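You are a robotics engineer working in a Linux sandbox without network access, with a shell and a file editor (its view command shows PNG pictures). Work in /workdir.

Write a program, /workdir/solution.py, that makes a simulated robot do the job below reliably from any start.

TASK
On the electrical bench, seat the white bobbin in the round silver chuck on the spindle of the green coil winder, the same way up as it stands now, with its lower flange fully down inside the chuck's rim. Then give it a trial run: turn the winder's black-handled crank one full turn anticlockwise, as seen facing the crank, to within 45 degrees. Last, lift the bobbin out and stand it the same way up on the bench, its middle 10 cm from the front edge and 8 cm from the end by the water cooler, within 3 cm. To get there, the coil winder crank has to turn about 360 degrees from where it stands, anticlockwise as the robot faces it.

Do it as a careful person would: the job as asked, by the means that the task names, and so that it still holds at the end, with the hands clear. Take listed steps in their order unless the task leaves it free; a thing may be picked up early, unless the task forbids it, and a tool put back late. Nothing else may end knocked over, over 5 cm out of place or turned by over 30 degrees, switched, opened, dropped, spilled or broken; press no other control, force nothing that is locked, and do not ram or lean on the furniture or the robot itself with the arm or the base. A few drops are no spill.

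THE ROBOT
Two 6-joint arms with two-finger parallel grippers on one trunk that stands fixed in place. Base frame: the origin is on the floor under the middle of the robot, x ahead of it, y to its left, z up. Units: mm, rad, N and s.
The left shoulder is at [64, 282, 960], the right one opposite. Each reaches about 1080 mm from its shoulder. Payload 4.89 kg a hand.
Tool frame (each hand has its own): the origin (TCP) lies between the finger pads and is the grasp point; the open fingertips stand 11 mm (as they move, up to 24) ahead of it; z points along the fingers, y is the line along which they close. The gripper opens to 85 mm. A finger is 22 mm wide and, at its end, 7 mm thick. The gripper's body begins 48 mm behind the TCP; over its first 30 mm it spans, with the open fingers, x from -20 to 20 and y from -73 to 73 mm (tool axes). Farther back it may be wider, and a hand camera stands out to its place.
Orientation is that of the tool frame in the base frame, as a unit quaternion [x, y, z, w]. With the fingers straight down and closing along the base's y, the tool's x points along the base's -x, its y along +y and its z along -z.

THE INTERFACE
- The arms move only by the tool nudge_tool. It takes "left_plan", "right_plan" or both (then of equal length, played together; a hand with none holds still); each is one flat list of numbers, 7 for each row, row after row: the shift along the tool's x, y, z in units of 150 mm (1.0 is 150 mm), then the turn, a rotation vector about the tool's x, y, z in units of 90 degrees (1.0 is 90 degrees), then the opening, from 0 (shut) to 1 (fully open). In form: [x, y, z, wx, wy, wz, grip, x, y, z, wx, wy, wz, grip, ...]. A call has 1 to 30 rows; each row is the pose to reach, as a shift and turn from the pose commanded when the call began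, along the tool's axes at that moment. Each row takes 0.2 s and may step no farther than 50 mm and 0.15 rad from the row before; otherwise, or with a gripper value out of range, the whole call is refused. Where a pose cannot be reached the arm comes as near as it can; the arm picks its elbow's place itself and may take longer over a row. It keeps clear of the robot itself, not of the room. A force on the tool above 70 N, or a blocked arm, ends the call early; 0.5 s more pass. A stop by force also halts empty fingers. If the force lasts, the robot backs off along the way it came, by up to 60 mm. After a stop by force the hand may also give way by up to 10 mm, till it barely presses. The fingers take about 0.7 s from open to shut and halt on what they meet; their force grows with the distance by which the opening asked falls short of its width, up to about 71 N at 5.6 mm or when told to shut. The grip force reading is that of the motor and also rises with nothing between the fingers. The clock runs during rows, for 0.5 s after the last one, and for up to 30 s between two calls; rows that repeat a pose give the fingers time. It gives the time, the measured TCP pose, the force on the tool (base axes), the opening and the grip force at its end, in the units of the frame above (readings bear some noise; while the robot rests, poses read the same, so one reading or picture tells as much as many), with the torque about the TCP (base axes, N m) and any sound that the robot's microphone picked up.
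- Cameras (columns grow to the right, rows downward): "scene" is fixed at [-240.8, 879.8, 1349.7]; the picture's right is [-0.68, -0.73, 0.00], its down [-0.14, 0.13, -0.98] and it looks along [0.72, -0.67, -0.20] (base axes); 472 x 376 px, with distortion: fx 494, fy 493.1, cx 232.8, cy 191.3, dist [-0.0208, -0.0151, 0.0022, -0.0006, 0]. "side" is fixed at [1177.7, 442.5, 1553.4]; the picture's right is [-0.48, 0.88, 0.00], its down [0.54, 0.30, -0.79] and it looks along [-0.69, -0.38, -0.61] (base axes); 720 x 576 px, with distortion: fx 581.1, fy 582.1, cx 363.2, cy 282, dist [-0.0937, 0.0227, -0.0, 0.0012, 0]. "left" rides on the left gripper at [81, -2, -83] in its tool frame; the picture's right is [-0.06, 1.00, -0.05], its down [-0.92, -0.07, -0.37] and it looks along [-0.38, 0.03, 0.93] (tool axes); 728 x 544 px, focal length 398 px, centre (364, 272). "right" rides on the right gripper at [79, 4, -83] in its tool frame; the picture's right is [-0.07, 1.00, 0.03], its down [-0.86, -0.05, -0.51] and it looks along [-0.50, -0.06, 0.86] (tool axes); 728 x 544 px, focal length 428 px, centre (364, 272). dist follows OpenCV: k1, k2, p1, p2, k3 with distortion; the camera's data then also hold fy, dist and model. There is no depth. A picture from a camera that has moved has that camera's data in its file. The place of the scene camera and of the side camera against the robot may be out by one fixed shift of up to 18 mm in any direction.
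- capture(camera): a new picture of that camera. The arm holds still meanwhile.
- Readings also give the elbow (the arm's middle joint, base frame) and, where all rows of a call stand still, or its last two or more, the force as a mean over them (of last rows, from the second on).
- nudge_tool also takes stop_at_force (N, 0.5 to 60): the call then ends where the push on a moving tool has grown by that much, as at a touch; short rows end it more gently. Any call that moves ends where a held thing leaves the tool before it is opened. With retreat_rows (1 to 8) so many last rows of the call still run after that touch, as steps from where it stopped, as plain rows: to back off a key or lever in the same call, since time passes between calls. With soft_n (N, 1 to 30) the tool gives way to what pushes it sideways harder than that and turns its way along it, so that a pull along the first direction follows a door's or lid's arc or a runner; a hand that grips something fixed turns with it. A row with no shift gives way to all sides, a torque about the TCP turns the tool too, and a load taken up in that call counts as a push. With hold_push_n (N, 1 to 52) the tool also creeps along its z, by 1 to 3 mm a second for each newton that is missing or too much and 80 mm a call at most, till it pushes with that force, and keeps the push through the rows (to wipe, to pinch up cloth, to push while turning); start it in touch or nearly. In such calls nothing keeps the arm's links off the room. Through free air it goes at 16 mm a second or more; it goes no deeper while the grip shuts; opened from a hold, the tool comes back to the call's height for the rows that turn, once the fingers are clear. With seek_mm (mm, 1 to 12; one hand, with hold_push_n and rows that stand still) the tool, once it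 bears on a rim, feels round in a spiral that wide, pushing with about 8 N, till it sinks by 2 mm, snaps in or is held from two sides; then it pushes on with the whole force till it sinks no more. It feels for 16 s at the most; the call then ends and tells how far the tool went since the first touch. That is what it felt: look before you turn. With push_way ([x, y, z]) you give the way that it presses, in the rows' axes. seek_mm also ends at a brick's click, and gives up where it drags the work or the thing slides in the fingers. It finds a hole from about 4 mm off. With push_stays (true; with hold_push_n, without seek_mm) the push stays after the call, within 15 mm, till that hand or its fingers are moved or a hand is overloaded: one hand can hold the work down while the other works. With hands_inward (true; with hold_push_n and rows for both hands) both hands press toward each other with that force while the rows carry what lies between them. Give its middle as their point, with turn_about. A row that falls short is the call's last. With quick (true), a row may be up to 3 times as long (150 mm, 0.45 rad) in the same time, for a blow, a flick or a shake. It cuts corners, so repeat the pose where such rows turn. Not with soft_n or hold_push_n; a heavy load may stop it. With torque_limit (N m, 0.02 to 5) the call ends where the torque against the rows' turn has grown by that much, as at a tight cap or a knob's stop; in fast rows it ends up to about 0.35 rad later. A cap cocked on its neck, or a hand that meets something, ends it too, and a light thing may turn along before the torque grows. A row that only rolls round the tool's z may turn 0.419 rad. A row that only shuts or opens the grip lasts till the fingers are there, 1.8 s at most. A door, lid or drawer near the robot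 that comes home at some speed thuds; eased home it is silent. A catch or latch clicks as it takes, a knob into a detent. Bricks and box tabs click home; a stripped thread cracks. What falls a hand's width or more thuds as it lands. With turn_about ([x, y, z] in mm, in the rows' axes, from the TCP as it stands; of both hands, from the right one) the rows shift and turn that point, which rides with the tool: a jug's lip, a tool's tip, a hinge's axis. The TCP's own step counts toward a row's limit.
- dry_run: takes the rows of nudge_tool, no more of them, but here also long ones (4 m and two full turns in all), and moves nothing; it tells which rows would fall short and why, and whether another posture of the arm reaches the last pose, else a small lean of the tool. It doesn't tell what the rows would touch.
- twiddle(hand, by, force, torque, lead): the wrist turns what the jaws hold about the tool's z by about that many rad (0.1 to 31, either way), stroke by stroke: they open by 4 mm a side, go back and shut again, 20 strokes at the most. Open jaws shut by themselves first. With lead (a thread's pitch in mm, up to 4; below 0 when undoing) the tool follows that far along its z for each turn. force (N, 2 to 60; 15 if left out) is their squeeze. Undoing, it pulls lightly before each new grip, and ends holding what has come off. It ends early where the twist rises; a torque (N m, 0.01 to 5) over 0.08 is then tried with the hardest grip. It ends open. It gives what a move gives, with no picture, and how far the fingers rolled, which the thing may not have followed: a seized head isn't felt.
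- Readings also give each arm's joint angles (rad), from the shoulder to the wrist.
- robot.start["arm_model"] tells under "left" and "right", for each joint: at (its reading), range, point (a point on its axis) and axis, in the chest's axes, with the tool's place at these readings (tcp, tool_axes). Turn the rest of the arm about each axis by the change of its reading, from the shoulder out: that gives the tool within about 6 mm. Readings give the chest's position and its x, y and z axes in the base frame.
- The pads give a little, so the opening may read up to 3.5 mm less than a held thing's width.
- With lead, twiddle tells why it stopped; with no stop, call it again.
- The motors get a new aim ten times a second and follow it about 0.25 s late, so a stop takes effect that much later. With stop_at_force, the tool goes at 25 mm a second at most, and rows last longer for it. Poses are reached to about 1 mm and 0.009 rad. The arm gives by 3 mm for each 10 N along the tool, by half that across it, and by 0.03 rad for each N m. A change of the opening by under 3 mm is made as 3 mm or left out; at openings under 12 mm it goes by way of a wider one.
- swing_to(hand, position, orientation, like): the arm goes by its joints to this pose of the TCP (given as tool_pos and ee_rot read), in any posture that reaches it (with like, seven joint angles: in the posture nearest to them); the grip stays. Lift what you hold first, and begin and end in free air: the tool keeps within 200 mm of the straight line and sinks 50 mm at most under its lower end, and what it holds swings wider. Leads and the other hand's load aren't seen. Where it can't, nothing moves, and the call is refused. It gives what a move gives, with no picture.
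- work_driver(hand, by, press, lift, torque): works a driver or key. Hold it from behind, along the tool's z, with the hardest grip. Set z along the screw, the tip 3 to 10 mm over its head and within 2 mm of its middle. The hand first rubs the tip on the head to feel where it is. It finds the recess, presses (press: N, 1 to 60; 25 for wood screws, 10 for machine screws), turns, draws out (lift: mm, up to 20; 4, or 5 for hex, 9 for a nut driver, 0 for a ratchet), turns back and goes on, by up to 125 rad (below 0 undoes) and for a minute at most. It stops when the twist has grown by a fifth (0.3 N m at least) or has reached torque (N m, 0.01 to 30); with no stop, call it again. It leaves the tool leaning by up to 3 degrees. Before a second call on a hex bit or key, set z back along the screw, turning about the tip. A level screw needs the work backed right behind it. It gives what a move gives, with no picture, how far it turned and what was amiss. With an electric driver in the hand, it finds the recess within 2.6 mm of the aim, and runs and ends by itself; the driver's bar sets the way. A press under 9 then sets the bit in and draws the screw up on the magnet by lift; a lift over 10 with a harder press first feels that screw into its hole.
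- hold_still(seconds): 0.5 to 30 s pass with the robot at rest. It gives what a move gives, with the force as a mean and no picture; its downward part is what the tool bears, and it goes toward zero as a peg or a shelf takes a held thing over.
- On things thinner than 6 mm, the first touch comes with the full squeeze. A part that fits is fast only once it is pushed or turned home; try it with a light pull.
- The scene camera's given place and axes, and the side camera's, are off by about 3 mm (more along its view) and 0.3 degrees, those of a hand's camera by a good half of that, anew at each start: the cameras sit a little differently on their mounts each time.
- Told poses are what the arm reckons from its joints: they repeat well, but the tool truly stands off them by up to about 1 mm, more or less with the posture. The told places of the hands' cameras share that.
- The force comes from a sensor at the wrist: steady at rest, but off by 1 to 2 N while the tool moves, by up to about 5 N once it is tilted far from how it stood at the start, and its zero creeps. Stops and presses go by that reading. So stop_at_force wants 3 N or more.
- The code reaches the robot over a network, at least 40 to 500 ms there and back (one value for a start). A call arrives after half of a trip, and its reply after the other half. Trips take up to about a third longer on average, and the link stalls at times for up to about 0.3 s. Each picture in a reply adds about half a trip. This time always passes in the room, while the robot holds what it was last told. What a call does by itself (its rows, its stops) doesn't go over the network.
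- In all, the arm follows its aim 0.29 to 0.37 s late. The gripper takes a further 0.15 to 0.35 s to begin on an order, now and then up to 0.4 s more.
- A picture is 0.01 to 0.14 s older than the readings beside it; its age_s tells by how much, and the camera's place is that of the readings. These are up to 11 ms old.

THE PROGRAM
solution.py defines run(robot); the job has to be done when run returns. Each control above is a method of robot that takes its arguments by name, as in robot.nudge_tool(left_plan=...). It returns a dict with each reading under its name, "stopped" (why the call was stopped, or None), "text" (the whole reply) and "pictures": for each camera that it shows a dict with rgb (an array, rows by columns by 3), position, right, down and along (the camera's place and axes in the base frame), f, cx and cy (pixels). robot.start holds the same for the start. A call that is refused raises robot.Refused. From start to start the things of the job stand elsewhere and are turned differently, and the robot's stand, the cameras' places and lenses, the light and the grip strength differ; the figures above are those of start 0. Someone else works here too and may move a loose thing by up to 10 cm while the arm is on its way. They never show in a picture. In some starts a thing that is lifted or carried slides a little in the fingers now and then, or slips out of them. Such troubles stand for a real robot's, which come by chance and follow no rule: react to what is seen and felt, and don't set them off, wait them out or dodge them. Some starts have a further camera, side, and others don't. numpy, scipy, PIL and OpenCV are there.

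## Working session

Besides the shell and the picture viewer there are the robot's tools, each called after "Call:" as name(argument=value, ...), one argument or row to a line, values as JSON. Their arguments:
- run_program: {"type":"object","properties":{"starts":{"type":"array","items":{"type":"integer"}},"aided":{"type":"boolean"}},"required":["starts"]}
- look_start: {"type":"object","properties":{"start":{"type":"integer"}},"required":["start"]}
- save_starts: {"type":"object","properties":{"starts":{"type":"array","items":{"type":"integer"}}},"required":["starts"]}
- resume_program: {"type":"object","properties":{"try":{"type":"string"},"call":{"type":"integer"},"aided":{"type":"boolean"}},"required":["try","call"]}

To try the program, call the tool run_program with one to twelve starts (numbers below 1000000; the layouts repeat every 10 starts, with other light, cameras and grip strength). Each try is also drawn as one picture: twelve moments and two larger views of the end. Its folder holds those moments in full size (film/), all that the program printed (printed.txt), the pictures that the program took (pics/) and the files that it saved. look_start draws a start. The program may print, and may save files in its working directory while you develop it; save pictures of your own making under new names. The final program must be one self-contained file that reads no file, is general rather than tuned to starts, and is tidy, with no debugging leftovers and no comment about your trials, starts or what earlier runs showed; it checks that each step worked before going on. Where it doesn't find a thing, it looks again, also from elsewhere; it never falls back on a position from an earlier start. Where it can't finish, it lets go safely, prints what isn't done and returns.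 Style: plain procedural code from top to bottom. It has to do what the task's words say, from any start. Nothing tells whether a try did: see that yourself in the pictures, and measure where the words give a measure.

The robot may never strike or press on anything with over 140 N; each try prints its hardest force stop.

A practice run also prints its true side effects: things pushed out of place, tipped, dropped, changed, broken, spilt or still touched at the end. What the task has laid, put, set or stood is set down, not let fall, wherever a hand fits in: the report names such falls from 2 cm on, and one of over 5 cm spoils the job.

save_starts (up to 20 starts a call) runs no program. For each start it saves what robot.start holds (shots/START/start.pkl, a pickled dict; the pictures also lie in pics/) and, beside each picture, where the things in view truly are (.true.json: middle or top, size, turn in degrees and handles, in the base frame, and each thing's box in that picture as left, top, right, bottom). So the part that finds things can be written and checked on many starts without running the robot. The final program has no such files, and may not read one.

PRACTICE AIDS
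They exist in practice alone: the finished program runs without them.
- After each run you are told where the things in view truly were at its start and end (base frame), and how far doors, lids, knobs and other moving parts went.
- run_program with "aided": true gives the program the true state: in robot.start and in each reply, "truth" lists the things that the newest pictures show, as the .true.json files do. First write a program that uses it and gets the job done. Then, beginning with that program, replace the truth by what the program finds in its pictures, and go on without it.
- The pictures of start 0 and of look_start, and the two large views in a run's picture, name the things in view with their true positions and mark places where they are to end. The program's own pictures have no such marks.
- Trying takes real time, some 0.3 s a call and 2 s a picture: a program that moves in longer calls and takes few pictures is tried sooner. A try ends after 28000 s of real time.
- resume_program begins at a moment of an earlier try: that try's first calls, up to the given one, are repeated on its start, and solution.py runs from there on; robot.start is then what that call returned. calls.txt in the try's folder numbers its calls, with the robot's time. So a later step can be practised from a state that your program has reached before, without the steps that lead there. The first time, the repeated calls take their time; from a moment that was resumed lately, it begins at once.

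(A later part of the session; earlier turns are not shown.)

```bash
cd /workdir; ls; ls dev; cat dev/build.sh; wc -l dev/p*.py; cat dev/p1_head.py dev/p2_arm.py
```

```text
__pycache__
dev
pics
runs
shots
solution.py
start0
W7.pkl
base.py
build.sh
data.py
e1.py
e2.py
e3.py
e4.py
e5.py
e6.py
gaps.py
gaps2.py
lib0.py
m1.py
mont.py
p1_head.py
p2_arm.py
p3_vis.py
p4_bob.py
p5_task.py
p9_dev.py
show.py
sol_v1_dev.py
sol_v2_dev.py
summ.py
t1.py
t2.py
t3.py
t4.py
t5.py
tplan.py
tplan2.py
util.py
v1.py
v2.py
vb.py
cd /workdir/dev
cat p1_head.py p2_arm.py p3_vis.py p4_bob.py p5_task.py p9_dev.py $1 > ../solution.py
python -m py_compile ../solution.py && wc -l ../solution.py
   92 dev/p1_head.py
  246 dev/p2_arm.py
  255 dev/p3_vis.py
  103 dev/p4_bob.py
  392 dev/p5_task.py
   27 dev/p9_dev.py
 1115 total
"""Seat the bobbin in the winder's chuck, crank one turn, and stand the bobbin by the bench's corner.

Lengths are in mm and angles in rad. The winder's own frame has its origin on the bench under the
crank's pivot; its axes point to the back of the bench, to the left, and up.
"""
import itertools

import cv2
import numpy as np
from scipy import ndimage, optimize, spatial
from scipy.spatial.transform import Rotation

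HANDS = ("left", "right")
UP = np.array([0.0, 0.0, 1.0])
FULL_OPENING = 85.0
FROM_FRONT, FROM_END = 100.0, 80.0

# The winder's shape at scale 1. Its place, heading and scale are measured in the pictures.
CHUCK = np.array([74.5, 128.0, 51.0])
RIM_HEIGHT, RIM_RADIUS = 6.5, 37.7
PIVOT_HEIGHT, CRANK_RADIUS = 91.0, 58.5
HANDLE_ROOT, HANDLE_GRIP, HANDLE_TIP, HANDLE_RADIUS = -14.0, -58.0, -80.0, 11.4
PLATE = np.array([[-41.0, -84.0, 0.0], [193.0, 235.0, 6.0]])
HOUSING = np.array([[4.0, -56.0, 0.0], [147.0, 56.0, 143.0]])
PANEL = np.array([[21.0, -46.0, 143.0], [131.0, 46.0, 143.0]])
STEP = np.array([[29.0, 55.0, 0.0], [118.0, 196.0, 44.0]])
SPOOL = np.array([[138.0, 137.0, 0.0], [188.0, 187.0, 88.0]])
EYELET = np.array([[115.0, 94.0, 0.0], [125.0, 104.0, 82.0]])
BUTTON = np.array([[43.0, -10.0, 143.0], [64.0, 10.0, 161.0]])
HUB = np.array([[-14.0, -30.0, 60.0], [4.0, 30.0, 122.0]])
CRANK_SWEEP = np.array([[-80.0, -70.0, 21.0], [0.0, 70.0, 161.0]])
BENCH_THICKNESS, CLUTTER_HEIGHT = 35.0, 75.0
BOBBIN_RADIUS, BOBBIN_HEIGHT = 29.0, 43.0
FLANGE_SHARE, HOLE_SHARE, CORE_SHARE = 0.052, 0.171, 0.42

# Generous bounds of the furniture round the winder: bench, drawers, wall, pillar and water cooler.
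FURNITURE = np.array([[[-195, -195, -900], [520, 2700, 0]], [[-320, 60, -900], [0, 2700, -45]],
                      [[470, -3000, -900], [900, 3000, 2000]], [[190, -950, -900], [900, -410, 2000]]], float)

# The crank's grip does not spin, so the hand rolls with it and takes a new hold between strokes. They
# are cut so that a pad's face pushes the handle along its way. Each is given as: its end, the angle at
# which the hand is upright (degrees from the top), and how far the fingers keep back (mm).
STROKES = ((90, 37, 0.0), (150, 143, 0.0), (210, 180, 9.0), (270, 217, 0.0), (360, 323, 0.0))
GRIP_DEPTH, FINGER_ROOM, SQUEEZE = 4.0, 18.0, 10.0
CLEARANCE, HOVER = 22.0, 14.0
LONGEST_LEAD = 26.0
LEVEL = np.radians(2.5)
ATTEMPTS = 7

# Weights of red, green and blue that tell a thing from its ground.
PALE, DARK, GREEN = (0.9, -0.3, 0.3), (1.5, -2.0, 0.25), (-0.8, 1.5, -0.7)

state = {}


# ---------------------------------------------------------------- geometry

def unit(v):
    v = np.asarray(v, float)
    return v / np.maximum(np.linalg.norm(v, axis=-1, keepdims=True), 1e-9)


def turn(vector):
    return Rotation.from_rotvec(vector).as_matrix()


def turn_between(a, b):
    axis = np.cross(a, b)
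    return turn(unit(axis) * np.arctan2(np.linalg.norm(axis), a @ b))


def tilt_of(bobbin):
    return np.arccos(min(bobbin["axis"][2], 1.0))


def fingers_down(heading, lean=0.0):
    """Tool axes with the fingers down, leaning ahead along the heading, and the camera behind."""
    return turn(UP * heading) @ turn([0.0, -lean, 0.0]) @ np.diag([-1.0, 1.0, -1.0])


def to_base(winder, points):
    return winder["origin"] + winder["scale"] * np.asarray(points, float) @ turn(UP * winder["heading"]).T


def to_winder(winder, points):
    return (np.asarray(points, float) - winder["origin"]) @ turn(UP * winder["heading"]) / winder["scale"]


def on_handle(along, angle):
    """A point of the handle's axis in the winder's frame; the angle runs anticlockwise from the top."""
    return np.array([along, CRANK_RADIUS * np.sin(angle), PIVOT_HEIGHT + CRANK_RADIUS * np.cos(angle)])


# ---------------------------------------------------------------- reach and clearance

def tool_pose(hand):
    return np.array(state[hand + "_tool_pos"], float), Rotation.from_quat(state[hand + "_ee_rot"]).as_matrix()


def measure_arm(start, hand):
    """The lengths of the arm's links, and how its camera sits on the tool."""
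    model = start["arm_model"][hand]
    point, across = np.array(model["point"]), np.array(model["axis"][1])
    links = np.diff(point[[1, 3, 4]], axis=0)
    upper, fore = np.linalg.norm(links - np.outer(links @ across, across), axis=1)
    wrist_to_tcp = np.array(model["tcp"]) - point[5]
    position, axes = tool_pose(hand)
    camera = start["pictures"][hand]
    return {"base": point[0] + start["chest position"], "offset": (point[5] - point[0]) @ across,
            "upper": upper, "fore": fore,
            "wrist": abs(wrist_to_tcp @ model["axis"][5]), "tool": abs(wrist_to_tcp @ model["axis"][6]),
            "eye": axes.T @ (camera["position"] - position),
            "gaze": axes.T @ unit(camera["along"] - 0.18 * np.asarray(camera["down"]))}


def arm_balls(hand, pose):
    """Balls (x, y, z, radius) round the arm's links at this tool pose, and the reach that is left."""
    arm, (position, axes) = state["arms"][hand], pose
    centre = position - arm["tool"] * axes[:, 2]
    out = centre - arm["base"]
    heading = np.arctan2(out[1], out[0]) - np.arcsin(np.clip(arm["offset"] / np.hypot(*out[:2]), -1, 1))
    across = np.array([-np.sin(heading), np.cos(heading), 0.0])
    ahead = unit(np.cross(axes[:, 2], across))
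    wrist = centre - arm["wrist"] * ahead
    forearm_end = wrist - arm["offset"] * across
    span = forearm_end - arm["base"]
    length = np.linalg.norm(span)
    along = (length ** 2 + arm["upper"] ** 2 - arm["fore"] ** 2) / (2 * length)
    rise = np.sqrt(max(arm["upper"] ** 2 - along ** 2, 0.0))
    elbow = arm["base"] + along * unit(span) + rise * np.cross(unit(span), across)
    spare = min(arm["upper"] + arm["fore"] - length, length - 250, np.hypot(*out[:2]) - 220,
                500 * (0.95 - abs(axes[:, 2] @ across)), 500 * (0.85 - axes[:, 0] @ ahead))
    centres = np.vstack([centre, wrist, np.linspace(forearm_end, elbow, 6)])
    return np.column_stack([centres, np.full(len(centres), 68.0)]), spare


def hand_balls(hand, pose, opening):
    """Balls (x, y, z, radius) round the gripper; the last one is the camera."""
    half = opening / 2
    tip = np.sqrt(57.2 ** 2 - (half - 4.9) ** 2) - 32
    finger = [(7, half + 3.5, tip - back, 4.5) for back in (4, 12, 20, 28, 35)]
    finger += [(0, half + 3.5, tip - 4, 4.5), (3, half + 8, tip - 22, 8), (8, half + 10, tip - 43, 11),
               (6, half + 22, tip - 51, 9), (5, half / 2 + 42, -64, 10), (5, 60, -80, 11),
               (10, half / 2 + 10, -58, 11), (0, 20, -88, 28)]
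    balls = [(a * x, b * y, z, r) for x, y, z, r in finger for a in (-1, 1) for b in (-1, 1)]
    balls += [(0, 0, -115, 42), (0, 0, -150, 45), (0, 0, -195, 48)]
    balls = np.array(balls + [(*(state["arms"][hand]["eye"] + [6, 0, -13]), 31)], float)
    return np.column_stack([pose[0] + balls[:, :3] @ pose[1].T, balls[:, 3]])


def room_gap(balls, with_crank=True):
    """How far these balls stay from the winder and the furniture."""
    winder = state["winder"]
    boxes = [PLATE + [[0, 0, 0], [0, 0, 5]], HOUSING, STEP, SPOOL, EYELET, BUTTON, HUB, *FURNITURE]
    if with_crank:
        boxes.append([on_handle(HANDLE_TIP, winder["crank"]) - [0, 12, 12], on_handle(0, winder["crank"]) + 12])
    boxes = np.array(boxes)
    local = to_winder(winder, balls[:, :3])[:, None]
    outside = np.maximum(np.maximum(boxes[:, 0] - local, local - boxes[:, 1]), 0)
    return (np.linalg.norm(outside, axis=2).min(axis=1) * winder["scale"] - balls[:, 3]).min()


def clutter_gap(balls):
    """How far these balls stay from whatever else was seen standing on the bench."""
    winder = state["winder"]
    beside = state["clutter"].query(balls[:, :2])[0]
    above = np.maximum(balls[:, 2] - winder["origin"][2] - CLUTTER_HEIGHT * winder["scale"], 0)
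    return (np.hypot(beside, above) - balls[:, 3]).min()


def margins(hand, pose, opening, with_crank=True):
    """The reach that is left at this pose, and the arm's gaps to the fixed things and to the clutter."""
    links, spare = arm_balls(hand, pose)
    balls = np.vstack([links, hand_balls(hand, pose, opening)])
    return spare, room_gap(balls, with_crank), clutter_gap(balls)


def pose_cost(hand, poses, opening, with_crank=True):
    """Near 0 for roomy poses within easy reach; infinite if one is blocked or out of reach."""
    cost = 0.0
    for pose in poses:
        spare, gap, beside = margins(hand, pose, opening, with_crank)
        if spare < 8 or gap < 2:
            return np.inf
        cost = max(cost, 25 / spare + 12 / min(gap, 25) + max(15 - beside, 0) / 5)
    return cost


def roomiest(hand, paths, enough):
    """The first of these paths from the present pose that leaves enough room, or else the least tight."""
    def tightness(path):
        gaps = np.array([margins(hand, pose, state["opening"][hand] + SQUEEZE / 2)
                         for pose in steps_along(tool_pose(hand), path, 20.0)]) * [4, 1, 1]
        lack = np.maximum(enough - gaps.min(axis=1), 0)
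        return lack.max() + lack.mean()

    return paths[np.argmin([tightness(path) + 3 * rank / len(paths) for rank, path in enumerate(paths)])]


# ---------------------------------------------------------------- moving

def steps_along(start, path, stride=40.0, twist=0.12):
    steps = []
    position, axes = start
    for goal, goal_axes in path:
        spin = Rotation.from_matrix(axes.T @ goal_axes).as_rotvec()
        count = int(max(np.linalg.norm(goal - position) / stride, np.linalg.norm(spin) / twist)) + 1
        steps += [(position + (goal - position) * k / count, axes @ turn(spin * k / count))
                  for k in range(1, count + 1)]
        position, axes = goal, goal_axes
    return steps


def move(robot, hand, path, stride=40.0, aim=None, **limits):
    """Moves the tool through these poses in straight lines. Returns why it stopped early, or None.

    An arm under load stands off the pose that it was last sent to; that pose is then given as aim.
    """
    steps = steps_along(aim or tool_pose(hand), path, stride)
    for first in range(0, len(steps), 26):
        position, axes = aim or tool_pose(hand)
        chunk = steps[first:first + 26]
        rows = [[*(axes.T @ (p - position) / 150), *(Rotation.from_matrix(axes.T @ a).as_rotvec() / (np.pi / 2)),
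                 state["opening"][hand] / FULL_OPENING] for p, a in chunk + chunk[-1:] * 2]
        state.update(robot.nudge_tool(**{hand + "_plan": np.ravel(rows).tolist()}, **limits))
        if state["stopped"]:
            return state["stopped"]
        aim = chunk[-1]
    return None


def set_opening(robot, hand, opening):
    state["opening"][hand] = float(np.clip(opening, 0, FULL_OPENING))
    state.update(robot.nudge_tool(**{hand + "_plan": ([0.0] * 6 + [state["opening"][hand] / FULL_OPENING]) * 5}))


def travel(robot, hand, goal):
    """Takes the empty hand to a pose through free air, over the winder if the straight way is tight."""
    path = [goal]
    if "winder" in state:
        levels = state["winder"]["origin"][2] + np.array([0, 170, 230, 290, 360])
        path = roomiest(hand, [[(p + UP * (level - p[2]), axes) for p, axes in (tool_pose(hand), goal) if p[2] < level]
                               + [goal] for level in levels], 25)
    stopped = move(robot, hand, path)
    if stopped or np.linalg.norm(tool_pose(hand)[0] - goal[0]) > 15:
        raise RuntimeError(f"the {hand} hand did not get where it was sent ({stopped or 'out of reach'})")


def rest_pose(hand):
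    side = 1 if hand == "left" else -1
    height = max(state["winder"]["origin"][2] + 380, 1200)
    return np.array([380.0, side * 370.0, height]), fingers_down(0.0)


def take_turn(robot, hand):
    """Makes room for this hand by sending the other one to rest."""
    other = HANDS[1 - HANDS.index(hand)]
    if np.linalg.norm(tool_pose(other)[0] - rest_pose(other)[0]) > 20:
        travel(robot, other, rest_pose(other))


def gazing_pose(hand, eye, target):
    """The tool pose that puts the camera at the eye and shows the target clear of the fingers."""
    arm, way = state["arms"][hand], unit(target - eye)
    axes = fingers_down(np.arctan2(way[1], way[0]))
    axes = turn_between(axes @ arm["gaze"], way) @ axes
    return eye - axes @ arm["eye"], axes


def backed_off(pose, distance, aside=0.0):
    position, axes = pose
    return position + distance * unit(UP - axes[:, 2]) + aside * axes[:, 1], axes


def viewing_poses(grip):
    return [backed_off(grip, 85, 40), backed_off(grip, 85, -30)]


def grip_pose(foot, axes, axis=UP):
    """The tool on the upper flange of the bobbin as it stands on this foot."""
    return foot + axis * (state["height"] - GRIP_DEPTH), turn_between(UP, axis) @ axes


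def plan_carry(target):
    """The hand, and its axes at either end, for carrying the bobbin upright to a place."""
    opening = 2 * state["radius"] + FINGER_ROOM
    headings = state["winder"]["heading"] + np.radians(np.arange(-120, 121, 12))
    best, best_cost = None, np.inf
    for hand in HANDS:
        for lean in np.radians([6, 14, 22, 30, 38]):
            costs = []
            for foot in (state["bobbin"]["foot"], target):
                grips = [grip_pose(foot, fingers_down(heading, lean)) for heading in headings]
                out = foot - state["arms"][hand]["base"]
                costs.append([pose_cost(hand, [grip, backed_off(grip, 30), *viewing_poses(grip)], opening)
                              for grip in grips] + 0.2 * (headings - np.arctan2(out[1], out[0])) ** 2)
            total = np.add.outer(*costs) + 0.2 * np.abs(np.subtract.outer(headings, headings)) + 3 * lean ** 2
            i, j = np.unravel_index(np.argmin(total), total.shape)
            if total[i, j] < best_cost:
                best, best_cost = (hand, fingers_down(headings[i], lean), fingers_down(headings[j], lean)), total[i, j]
    if best is None:
        raise RuntimeError("no hand can reach both the bobbin and the place where it has to go")
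    return best


def crank_pose(angle, roll, lean, back=0.0):
    """The tool on the handle at this crank angle, rolled about the crank's axis and drawn back."""
    winder = state["winder"]
    shaft = turn(UP * winder["heading"]) @ [-1.0, 0.0, 0.0]
    axes = turn(shaft * roll) @ fingers_down(winder["heading"], lean)
    return to_base(winder, on_handle(HANDLE_GRIP, angle)) - back * axes[:, 2], axes


def stroke_from(angle):
    """For the stroke that begins at this crank angle: where it ends, where the hand is upright in it,
    and how far back from the handle's middle the fingers stay."""
    lap = 360 * np.floor((np.degrees(angle) + 12) / 360)
    end, upright, back = next(stroke for stroke in STROKES if lap + stroke[0] > np.degrees(angle) + 12)
    return np.radians(lap + end), np.radians(lap + upright), back


def plan_crank():
    """The hand and its lean for a whole turn of the crank; the hand already at work is preferred."""
    at_work = min(HANDS, key=lambda name: tool_pose(name)[0][2])
    options = []
    for hand in HANDS:
        for lean in np.radians([24, 30, 36, 42]):
            poses, first = [], 0
            for end, upright, back in STROKES:
                poses += [crank_pose(np.radians(angle), np.radians(angle - upright), lean, back)
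                          for angle in np.linspace(first, end, 3)]
                first = end
            options.append((pose_cost(hand, poses, 34.0, with_crank=False) + 0.4 * (hand != at_work), hand, lean))
    cost, hand, lean = min(options)
    if not np.isfinite(cost):
        raise RuntimeError("no hand can follow the crank all the way round")
    return hand, lean
```

```bash
cd /workdir; cat dev/p5_task.py; cat dev/p9_dev.py
```

```text
# ---------------------------------------------------------------- looking round

def overlook(robot, target, offset=(0.0, 0.0, 0.0)):
    """A picture of the target from each hand, high up and well apart."""
    for hand in sorted(HANDS, key=lambda name: tool_pose(name)[0][2]):
        eye = state["lookout"] + offset + [0.0, 220.0 if hand == "left" else -220.0, 0.0]
        state["opening"][hand] = FULL_OPENING
        travel(robot, hand, gazing_pose(hand, eye, target))
    return [look(robot, hand) for hand in HANDS]


def look_from(robot, hand, poses):
    pictures = []
    for pose in poses:
        travel(robot, hand, pose)
        pictures.append(look(robot, hand))
    return pictures


def find_bobbin(robot, pictures):
    """Searches these pictures for the bobbin, and then new ones from elsewhere."""
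    views = [([-80, 80, 0], (0, 0, 0)), ([0, 330, 0], (80, 90, 30)), ([0, -60, 0], (80, -90, 30)),
             ([120, 120, 0], (200, 0, 30))]
    while True:
        bobbin = next(filter(None, map(spot_bobbin, pictures)), None)
        if bobbin:
            state["bobbin"] = bobbin
            return
        if not views:
            raise RuntimeError("the bobbin is not standing anywhere in sight")
        target, offset = views.pop(0)
        pictures = overlook(robot, to_base(state["winder"], target), offset)


def survey(robot):
    """Finds the winder and its crank, the bench's corner, the bobbin, and what else stands about."""
    winder = None
    for ahead, aside, offset in ((320, 0, (0, 0, 0)), (420, 0, (90, 0, 0)), (320, -220, (40, -80, 30)),
                                 (320, 220, (40, 80, 30)), (200, 0, (0, 0, 50)), (480, 0, (180, 0, 0))):
        target = to_base(winder, [-20, 50, 50]) if winder else state["lookout"] + [ahead, aside, -470]
        pictures = overlook(robot, target, offset)
        winder = spot_winder(pictures)
        if winder:
            crank, corner = spot_crank(pictures, winder), spot_corner(pictures, winder)
            if crank is not None and corner is not None:
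                break
    else:
        raise RuntimeError("the coil winder, its crank or the bench's corner was not found")
    clutter = np.vstack([spot_clutter(pictures, winder, corner), [1e4, 1e4]])
    state.update(winder=dict(winder, crank=crank), corner=corner, clutter=spatial.cKDTree(clutter), sized=False,
                 radius=BOBBIN_RADIUS * winder["scale"], height=BOBBIN_HEIGHT * winder["scale"])
    find_bobbin(robot, pictures)
    feet = np.linspace(state["bobbin"]["foot"], state["bobbin"]["foot"] + UP * state["height"], 4)
    hidden = np.vstack([on_level(picture, feet - picture["eye"], winder["origin"][2]) for picture in pictures])
    apart = spatial.cKDTree(hidden[:, :2]).query(clutter)[0] > state["radius"] + 8
    state["clutter"] = spatial.cKDTree(clutter[apart])


def measure_bobbin(robot, hand, axes):
    """Measures the bobbin from two close views. False if it is no longer near where it was last seen."""
    known = state["bobbin"]
    pictures = look_from(robot, hand, viewing_poses(grip_pose(known["foot"], axes)))
    spread = (8, 6, 0.15, 0.05, 0.3) if state["sized"] else (8, 6, 0.15, 2, 2)
    bobbin, share = max((fit_bobbin(pictures, guess, spread) for guess in (known, spot_bobbin(pictures[-1])) if guess),
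                        key=lambda fit: fit[1])
    note('confirm', bobbin, share, bobbin["foot"] - known["foot"])
    if share < 0.7:
        return False
    state.update(bobbin=bobbin)
    if not state["sized"]:
        state.update(radius=bobbin["radius"], height=bobbin["height"], sized=True)
    return np.linalg.norm((bobbin["foot"] - known["foot"])[:2]) < 14


def still_there(picture):
    bobbin, share = fit_bobbin([picture], state["bobbin"], (3, 2, 0.02, 0.05, 1), (8, 5, 3))
    note('still', bobbin, share, bobbin["foot"] - state["bobbin"]["foot"])
    return share > 0.55 and np.linalg.norm(bobbin["foot"] - state["bobbin"]["foot"]) < 4


def measure_chuck(robot, hand, axes):
    """The middle of the chuck's floor as this hand's camera has it. The winder's place is set by it."""
    winder = state["winder"]
    for rise in (0, 25):
        grip = grip_pose(to_base(winder, CHUCK) + UP * rise, axes)
        chuck = spot_chuck(look_from(robot, hand, viewing_poses(grip) + [backed_off(grip, 22)]))
        if chuck is not None:
            winder["origin"] = winder["origin"] + 0.7 * (chuck - to_base(winder, CHUCK))
            return chuck
    raise RuntimeError("the chuck's rim could not be made out")


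# ---------------------------------------------------------------- handling the bobbin

def holding(hand):
    return abs(state[hand + "_gripper_width"] - (2 * state["radius"] - 1)) < 4.5


def let_go(robot, hand):
    """Opens the fingers where they are and draws the hand back."""
    set_opening(robot, hand, 2 * state["radius"] + FINGER_ROOM)
    state["carrier"] = None
    move(robot, hand, [backed_off(tool_pose(hand), 70)], 15)


def pick_up(robot, hand, axes):
    """Closes in on the bobbin, checking at each stage that it is still there, and grips its upper flange."""
    if not measure_bobbin(robot, hand, axes):
        return False
    bobbin = state["bobbin"]
    grip = grip_pose(bobbin["foot"], axes, bobbin["axis"])
    if not still_there(*look_from(robot, hand, [backed_off(grip, 35)])):
        return False
    if move(robot, hand, [grip], 10, stop_at_force=10) or not still_there(look(robot, hand)):
        return False
    set_opening(robot, hand, 2 * state["radius"] - SQUEEZE)
    position, now = tool_pose(hand)
    state.update(carrier=hand, in_hand=(now.T @ (bobbin["foot"] - position), now.T @ bobbin["axis"]))
    note('grip', state[hand + "_gripper_width"], state[hand + "_gripper_force"])
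    return holding(hand)


def measure_held(robot, hand):
    """Sees how the bobbin sits in the fingers now, as it may have slid. False if it is not there."""
    position, axes = tool_pose(hand)
    foot, axis = state["in_hand"]
    picture = look(robot, hand)
    guesses = [{"foot": position + axes @ (foot + [across, 0, along]), "axis": axes @ axis}
               for along in (0, 12) for across in (0, 12, -12)]
    bobbin, share = max((fit_bobbin([picture], guess, (6, 6, 0.15, 0.05, 1)) for guess in guesses),
                        key=lambda fit: fit[1])
    note('held', bobbin, share, bobbin["foot"] - guesses[0]["foot"])
    state["bobbin"] = bobbin if share > 0.55 else guesses[0]
    state["in_hand"] = axes.T @ (state["bobbin"]["foot"] - position), axes.T @ state["bobbin"]["axis"]
    return holding(hand)


def held_pose(foot, axes):
    """The tool pose near these axes in which the held bobbin is upright on this foot."""
    axes = turn_between(axes @ state["in_hand"][1], UP) @ axes
    return foot - axes @ state["in_hand"][0], axes


def skimming(feet):
    """These places of the bobbin's foot, each just high enough to clear whatever lies under or beside it."""
    winder, reach = state["winder"], state["radius"] + 18
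    rim = CHUCK + [[-RIM_RADIUS, -RIM_RADIUS, 0], [RIM_RADIUS, RIM_RADIUS, RIM_HEIGHT]]
    boxes = np.array([PLATE, STEP, rim, HOUSING, SPOOL, EYELET])
    local = to_winder(winder, feet)[:, None, :2]
    outside = np.maximum(np.maximum(boxes[:, 0, :2] - local, local - boxes[:, 1, :2]), 0)
    ground = np.where(np.linalg.norm(outside, axis=2) * winder["scale"] < reach, boxes[:, 1, 2], 0).max(axis=1)
    ground = np.maximum(ground, CLUTTER_HEIGHT * (state["clutter"].query(feet[:, :2])[0] < reach - 10))
    return np.column_stack([feet[:, :2], winder["origin"][2] + ground * winder["scale"] + CLEARANCE])


def carry_path(hand, corners, axes, extra):
    """Tool poses that take the bobbin low over the bench by these corners, turning the hand on the way."""
    start = tool_pose(hand)[1]
    spin = Rotation.from_matrix(start.T @ axes).as_rotvec()
    feet = skimming(np.array([corners[0]] + [p for p, _ in steps_along((corners[0], axes), [(c, axes) for c in corners[1:]], 18)]))
    path = []
    for k, foot in enumerate(feet):
        before, after = feet[max(k - 1, 0), 2], feet[min(k + 1, len(feet) - 1), 2]
        for level in dict.fromkeys((max(before, foot[2]), max(after, foot[2]))):
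            path.append(held_pose(np.array([*foot[:2], level + extra]), start @ turn(spin * k / (len(feet) - 1))))
    return path + [held_pose(feet[-1], axes)]


def carry(robot, hand, target, axes):
    """Carries the bobbin to just over the target, round the winder's front if need be. False if it is lost."""
    winder, source = state["winder"], state["bobbin"]["foot"]
    ends = to_winder(winder, [source, target])
    routes = [[source, target]]
    for lane in (-80, -105, -130, -150):
        vias = to_base(winder, [[min(lane, end[0]), end[1], 0] for end in ends])
        routes += [[source, vias[1], target], [source, *vias, target]]
    paths = [carry_path(hand, route, axes, extra) for extra in (0, 70) for route in routes]
    paths.sort(key=lambda path: sum(position[2] - winder["origin"][2] for position, _ in path))
    stopped = move(robot, hand, roomiest(hand, paths, 15), 20)
    note('carry', stopped)
    if stopped and holding(hand):
        raise RuntimeError(f"the carried bobbin was held up ({stopped})")
    return not stopped


def lower(robot, hand, pose, depth):
    """Lowers the tool through this pose, and so much farther, until what it holds touches down."""
    return move(robot, hand, [pose, (pose[0] - UP * depth, pose[1])], 2, stop_at_force=5)


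def set_down(robot, hand, target, axes):
    """Lines the bobbin up over the target by sight and lowers it until it touches. False if it is lost."""
    for _ in range(4):
        if not measure_held(robot, hand):
            return False
        pose = held_pose(target + UP * HOVER, axes)
        if np.linalg.norm(pose[0] - tool_pose(hand)[0]) < 2 and tilt_of(state["bobbin"]) < LEVEL:
            break
        move(robot, hand, [pose], 10)
    stopped = lower(robot, hand, pose, HOVER + 22)
    note('down', stopped, tool_pose(hand)[0] - pose[0] + UP * HOVER, state[hand + "_ft_force"])
    state["bobbin"] = {"foot": target, "axis": UP}
    if holding(hand) and not stopped:
        raise RuntimeError("the bobbin did not touch down where it should")
    return holding(hand)


def put_bobbin(robot, plan, target):
    """One attempt to bring the bobbin to a place. Afterwards it is looked at again, wherever it is."""
    hand, here, there = plan
    placed = pick_up(robot, hand, here) and carry(robot, hand, target, there) and set_down(robot, hand, target, there)
    let_go(robot, hand)
    if placed and measure_bobbin(robot, hand, there):
        return True
    find_bobbin(robot, [look(robot, hand)])
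    return False


def start_carry(robot, target):
    plan = plan_carry(target)
    take_turn(robot, plan[0])
    state["opening"][plan[0]] = min(2 * state["radius"] + FINGER_ROOM, FULL_OPENING)
    return plan


# ---------------------------------------------------------------- working the crank

def held_angle(hand, near):
    """The crank's angle, from where the handle's circle passes midway between the shut fingers."""
    position, axes = tool_pose(hand)
    angles = near + np.radians(np.arange(-32, 20, 0.5))
    handles = to_base(state["winder"], [on_handle(HANDLE_GRIP, angle) for angle in angles])
    return angles[np.argmin(np.abs((handles - position) @ axes[:, 1]))]


def push_crank(robot, hand, lean, stroke):
    """Takes the gripped handle to the stroke's end, then eases off. False if it would not go.

    The arm gives under load, so it aims ahead of the handle by as much as the handle has lagged.
    """
    winder, (end, upright, back) = state["winder"], stroke
    aim, sent = tool_pose(hand), winder["crank"]
    for _ in range(8):
        angles = np.linspace(sent, min(sent + np.radians(31), end), 6)
        path, sent = [], angles[-1]
        for angle in angles:
            position, axes = crank_pose(angle, angle - upright, lean, back)
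            way = turn(UP * winder["heading"]) @ [0.0, np.cos(angle), -np.sin(angle)]
            path.append((position + state["lead"] * way, axes))
        stopped = move(robot, hand, path, 10, aim)
        aim = tool_pose(hand) if stopped else path[-1]
        winder["crank"] = held_angle(hand, sent)
        note('push', np.degrees([sent, winder["crank"]]), state["lead"], state[hand + "_ft_force"], state[hand + "_gripper_width"], stopped)
        lag = (sent - winder["crank"]) * CRANK_RADIUS * winder["scale"]
        state["lead"] = np.clip(state["lead"] + 0.8 * lag, 0, LONGEST_LEAD)
        if stopped or end - winder["crank"] < np.radians(4) or not on_crank(hand):
            break
    move(robot, hand, [tool_pose(hand)], 10, aim)
    return not stopped and on_crank(hand) and end - winder["crank"] < np.radians(11)


def on_crank(hand):
    return abs(state[hand + "_gripper_width"] - 2 * HANDLE_RADIUS * state["winder"]["scale"]) < 7


def wind(robot, hand, lean, goal):
    """Turns the crank toward the goal stroke by stroke, until it is there or a stroke fails, and lets go."""
    winder, roll = state["winder"], None
    while goal - winder["crank"] > np.radians(11):
        angle = winder["crank"]
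        end, upright, back = stroke_from(angle)
        path = [crank_pose(angle, angle - upright, lean, back)]
        if roll is None:
            state["opening"][hand] = 2 * HANDLE_RADIUS * winder["scale"] + FINGER_ROOM
            travel(robot, hand, crank_pose(angle, angle - upright, lean, 50))
            stopped = move(robot, hand, path, 15, stop_at_force=15)
        else:
            stopped = move(robot, hand, [crank_pose(angle, r, lean, 9) for r in np.linspace(roll, angle - upright, 18)] + path)
        if stopped:
            break
        set_opening(robot, hand, 0)
        pushed = on_crank(hand) and push_crank(robot, hand, lean, (min(end, goal), upright, back))
        roll = min(end, goal) - upright
        set_opening(robot, hand, 2 * HANDLE_RADIUS * winder["scale"] + 13)
        if not pushed:
            break
    position, axes = tool_pose(hand)
    move(robot, hand, [(position - 55 * axes[:, 2], axes)], 15)


def check_crank(robot, hand, lean):
    """Sets the crank's angle by sight; its whole turns are counted from where the hand has taken it."""
    winder = state["winder"]
    state["opening"][hand] = FULL_OPENING
    for roll in (0.3, -0.3, 0.0):
        angle = spot_crank(look_from(robot, hand, [backed_off(crank_pose(0.0, roll, lean), 95)]), winder)
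        if angle is not None:
            winder["crank"] += (angle - winder["crank"] + np.pi) % (2 * np.pi) - np.pi
            return
    raise RuntimeError("the crank's handle could not be made out")


# ---------------------------------------------------------------- the job

def seat_bobbin(robot):
    chuck = plan = None
    for _ in range(ATTEMPTS):
        if chuck is None or np.linalg.norm(state["bobbin"]["foot"] - chuck) > 70:
            plan = start_carry(robot, to_base(state["winder"], CHUCK))
            chuck = measure_chuck(robot, plan[0], plan[2])
        else:
            plan = (plan[0], plan[2], plan[2])
            take_turn(robot, plan[0])
        if put_bobbin(robot, plan, chuck):
            bobbin = state["bobbin"]
            off = bobbin["foot"] - chuck
            note('seated', off, np.degrees(tilt_of(bobbin)))
            if tilt_of(bobbin) < LEVEL and np.hypot(*off[:2]) < 6 and off[2] < 5.5:
                return
            # A bobbin that has caught on the rim leans toward the chuck's true middle.
            chuck = chuck + 1.5 * unit(bobbin["axis"] * [1, 1, 0])
    raise RuntimeError("the bobbin would not go down into the chuck")


def turn_crank(robot):
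    winder = state["winder"]
    hand, lean = plan_crank()
    take_turn(robot, hand)
    check_crank(robot, hand, lean)
    goal = winder["crank"] + 2 * np.pi
    for _ in range(ATTEMPTS):
        before = winder["crank"]
        wind(robot, hand, lean, goal)
        check_crank(robot, hand, lean)
        if goal - winder["crank"] < np.radians(20):
            return
        if winder["crank"] - before < np.radians(5) and state["lead"] >= LONGEST_LEAD:
            break
    raise RuntimeError(f"the crank stopped {np.degrees(goal - winder['crank']):.0f} degrees short")


def stand_bobbin(robot):
    winder = state["winder"]
    place = np.array([*(state["corner"] + np.array([FROM_FRONT, FROM_END]) / winder["scale"]), 0.0])
    from_plate = (place - np.clip(place, *PLATE)) * winder["scale"]
    give_way = np.clip(state["radius"] + 12 - np.linalg.norm(from_plate), 0, 15)
    target = to_base(winder, place + unit(from_plate) * give_way / winder["scale"])
    for _ in range(ATTEMPTS):
        if put_bobbin(robot, start_carry(robot, target), target):
            off = state["bobbin"]["foot"] - to_base(winder, place)
            note('stood', off, np.degrees(tilt_of(state["bobbin"])))
            if tilt_of(state["bobbin"]) < LEVEL and np.hypot(*off[:2]) < 22:
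                return
    raise RuntimeError("the bobbin could not be stood in its place")


def clear_hands(robot):
    """Sets down what is still held, and takes both hands away from the bench."""
    hand = state["carrier"]
    if hand:
        if holding(hand):
            lower(robot, hand, tool_pose(hand), tool_pose(hand)[0][2] - state["winder"]["origin"][2] - 25)
        let_go(robot, hand)
    if "winder" in state:
        for hand in sorted(HANDS, key=lambda name: tool_pose(name)[0][2]):
            if state["opening"][hand] == 0:
                set_opening(robot, hand, 40)
            travel(robot, hand, rest_pose(hand))


def run(robot):
    state.clear()
    state.update(robot.start)
    between = (tool_pose("left")[0] + tool_pose("right")[0]) / 2
    state.update(arms={hand: measure_arm(robot.start, hand) for hand in HANDS}, carrier=None, lead=0.0,
                 opening=dict.fromkeys(HANDS, FULL_OPENING), lookout=np.array([400.0, between[1], between[2] + 190]))
    to_do = ["seat the bobbin in the chuck", "turn the crank", "stand the bobbin on the bench"]
    try:
        survey(robot)
        seat_bobbin(robot)
        to_do.pop(0)
        turn_crank(robot)
        to_do.pop(0)
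        stand_bobbin(robot)
    except (RuntimeError, robot.Refused) as trouble:
        print(f"Not done: {'; '.join(to_do)}. Reason: {trouble}")
    try:
        clear_hands(robot)
    except (RuntimeError, robot.Refused) as trouble:
        print(f"The hands may not be clear: {trouble}")


import pickle, time
LOG = []
def note(*a): LOG.append(dict(tag='note', what=a, clock=state.get('clock')))
_look = look
def look(robot, hand):
    import inspect
    r = robot.capture(camera=hand)
    fingers = hand_balls(hand, tool_pose(hand), state[hand + "_gripper_width"])[:-4]
    t = r.get('truth') or []; t = t['things'] if isinstance(t, dict) else t
    names = [f.function for f in inspect.stack(0)[1:5] if f.function not in ('look_from', '<listcomp>')]
    LOG.append(dict(r["pictures"][hand], tag=names[0], hand=hand, pose=tool_pose(hand), balls=fingers, width=state[hand + "_gripper_width"], truth={x['name']: x for x in t},
                    st=pickle.loads(pickle.dumps({k: state.get(k) for k in ('winder', 'corner', 'bobbin', 'clutter', 'arms', 'in_hand', 'radius', 'height', 'sized', 'lookout', 'opening', 'left_tool_pos', 'right_tool_pos', 'left_ee_rot', 'right_ee_rot')})), clock=state.get('clock')))
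    return prepare(r["pictures"][hand], fingers)
_move = move
def move(robot, hand, path, stride=40.0, aim=None, **limits):
    s = _move(robot, hand, path, stride, aim, **limits)
    LOG.append(dict(tag='move', hand=hand, path=path, stopped=s, end=tool_pose(hand), force=state[hand + '_ft_force'], width=state[hand + '_gripper_width'], clock=state['clock'], text=state['text'], joints=state[hand + '_joint angles']))
    return s
_run = run
def run(robot):
    t = time.process_time()
    try: _run(robot)
    finally:
        note('cpu', time.process_time() - t)
        pickle.dump(LOG, open('log.pkl', 'wb'))
```

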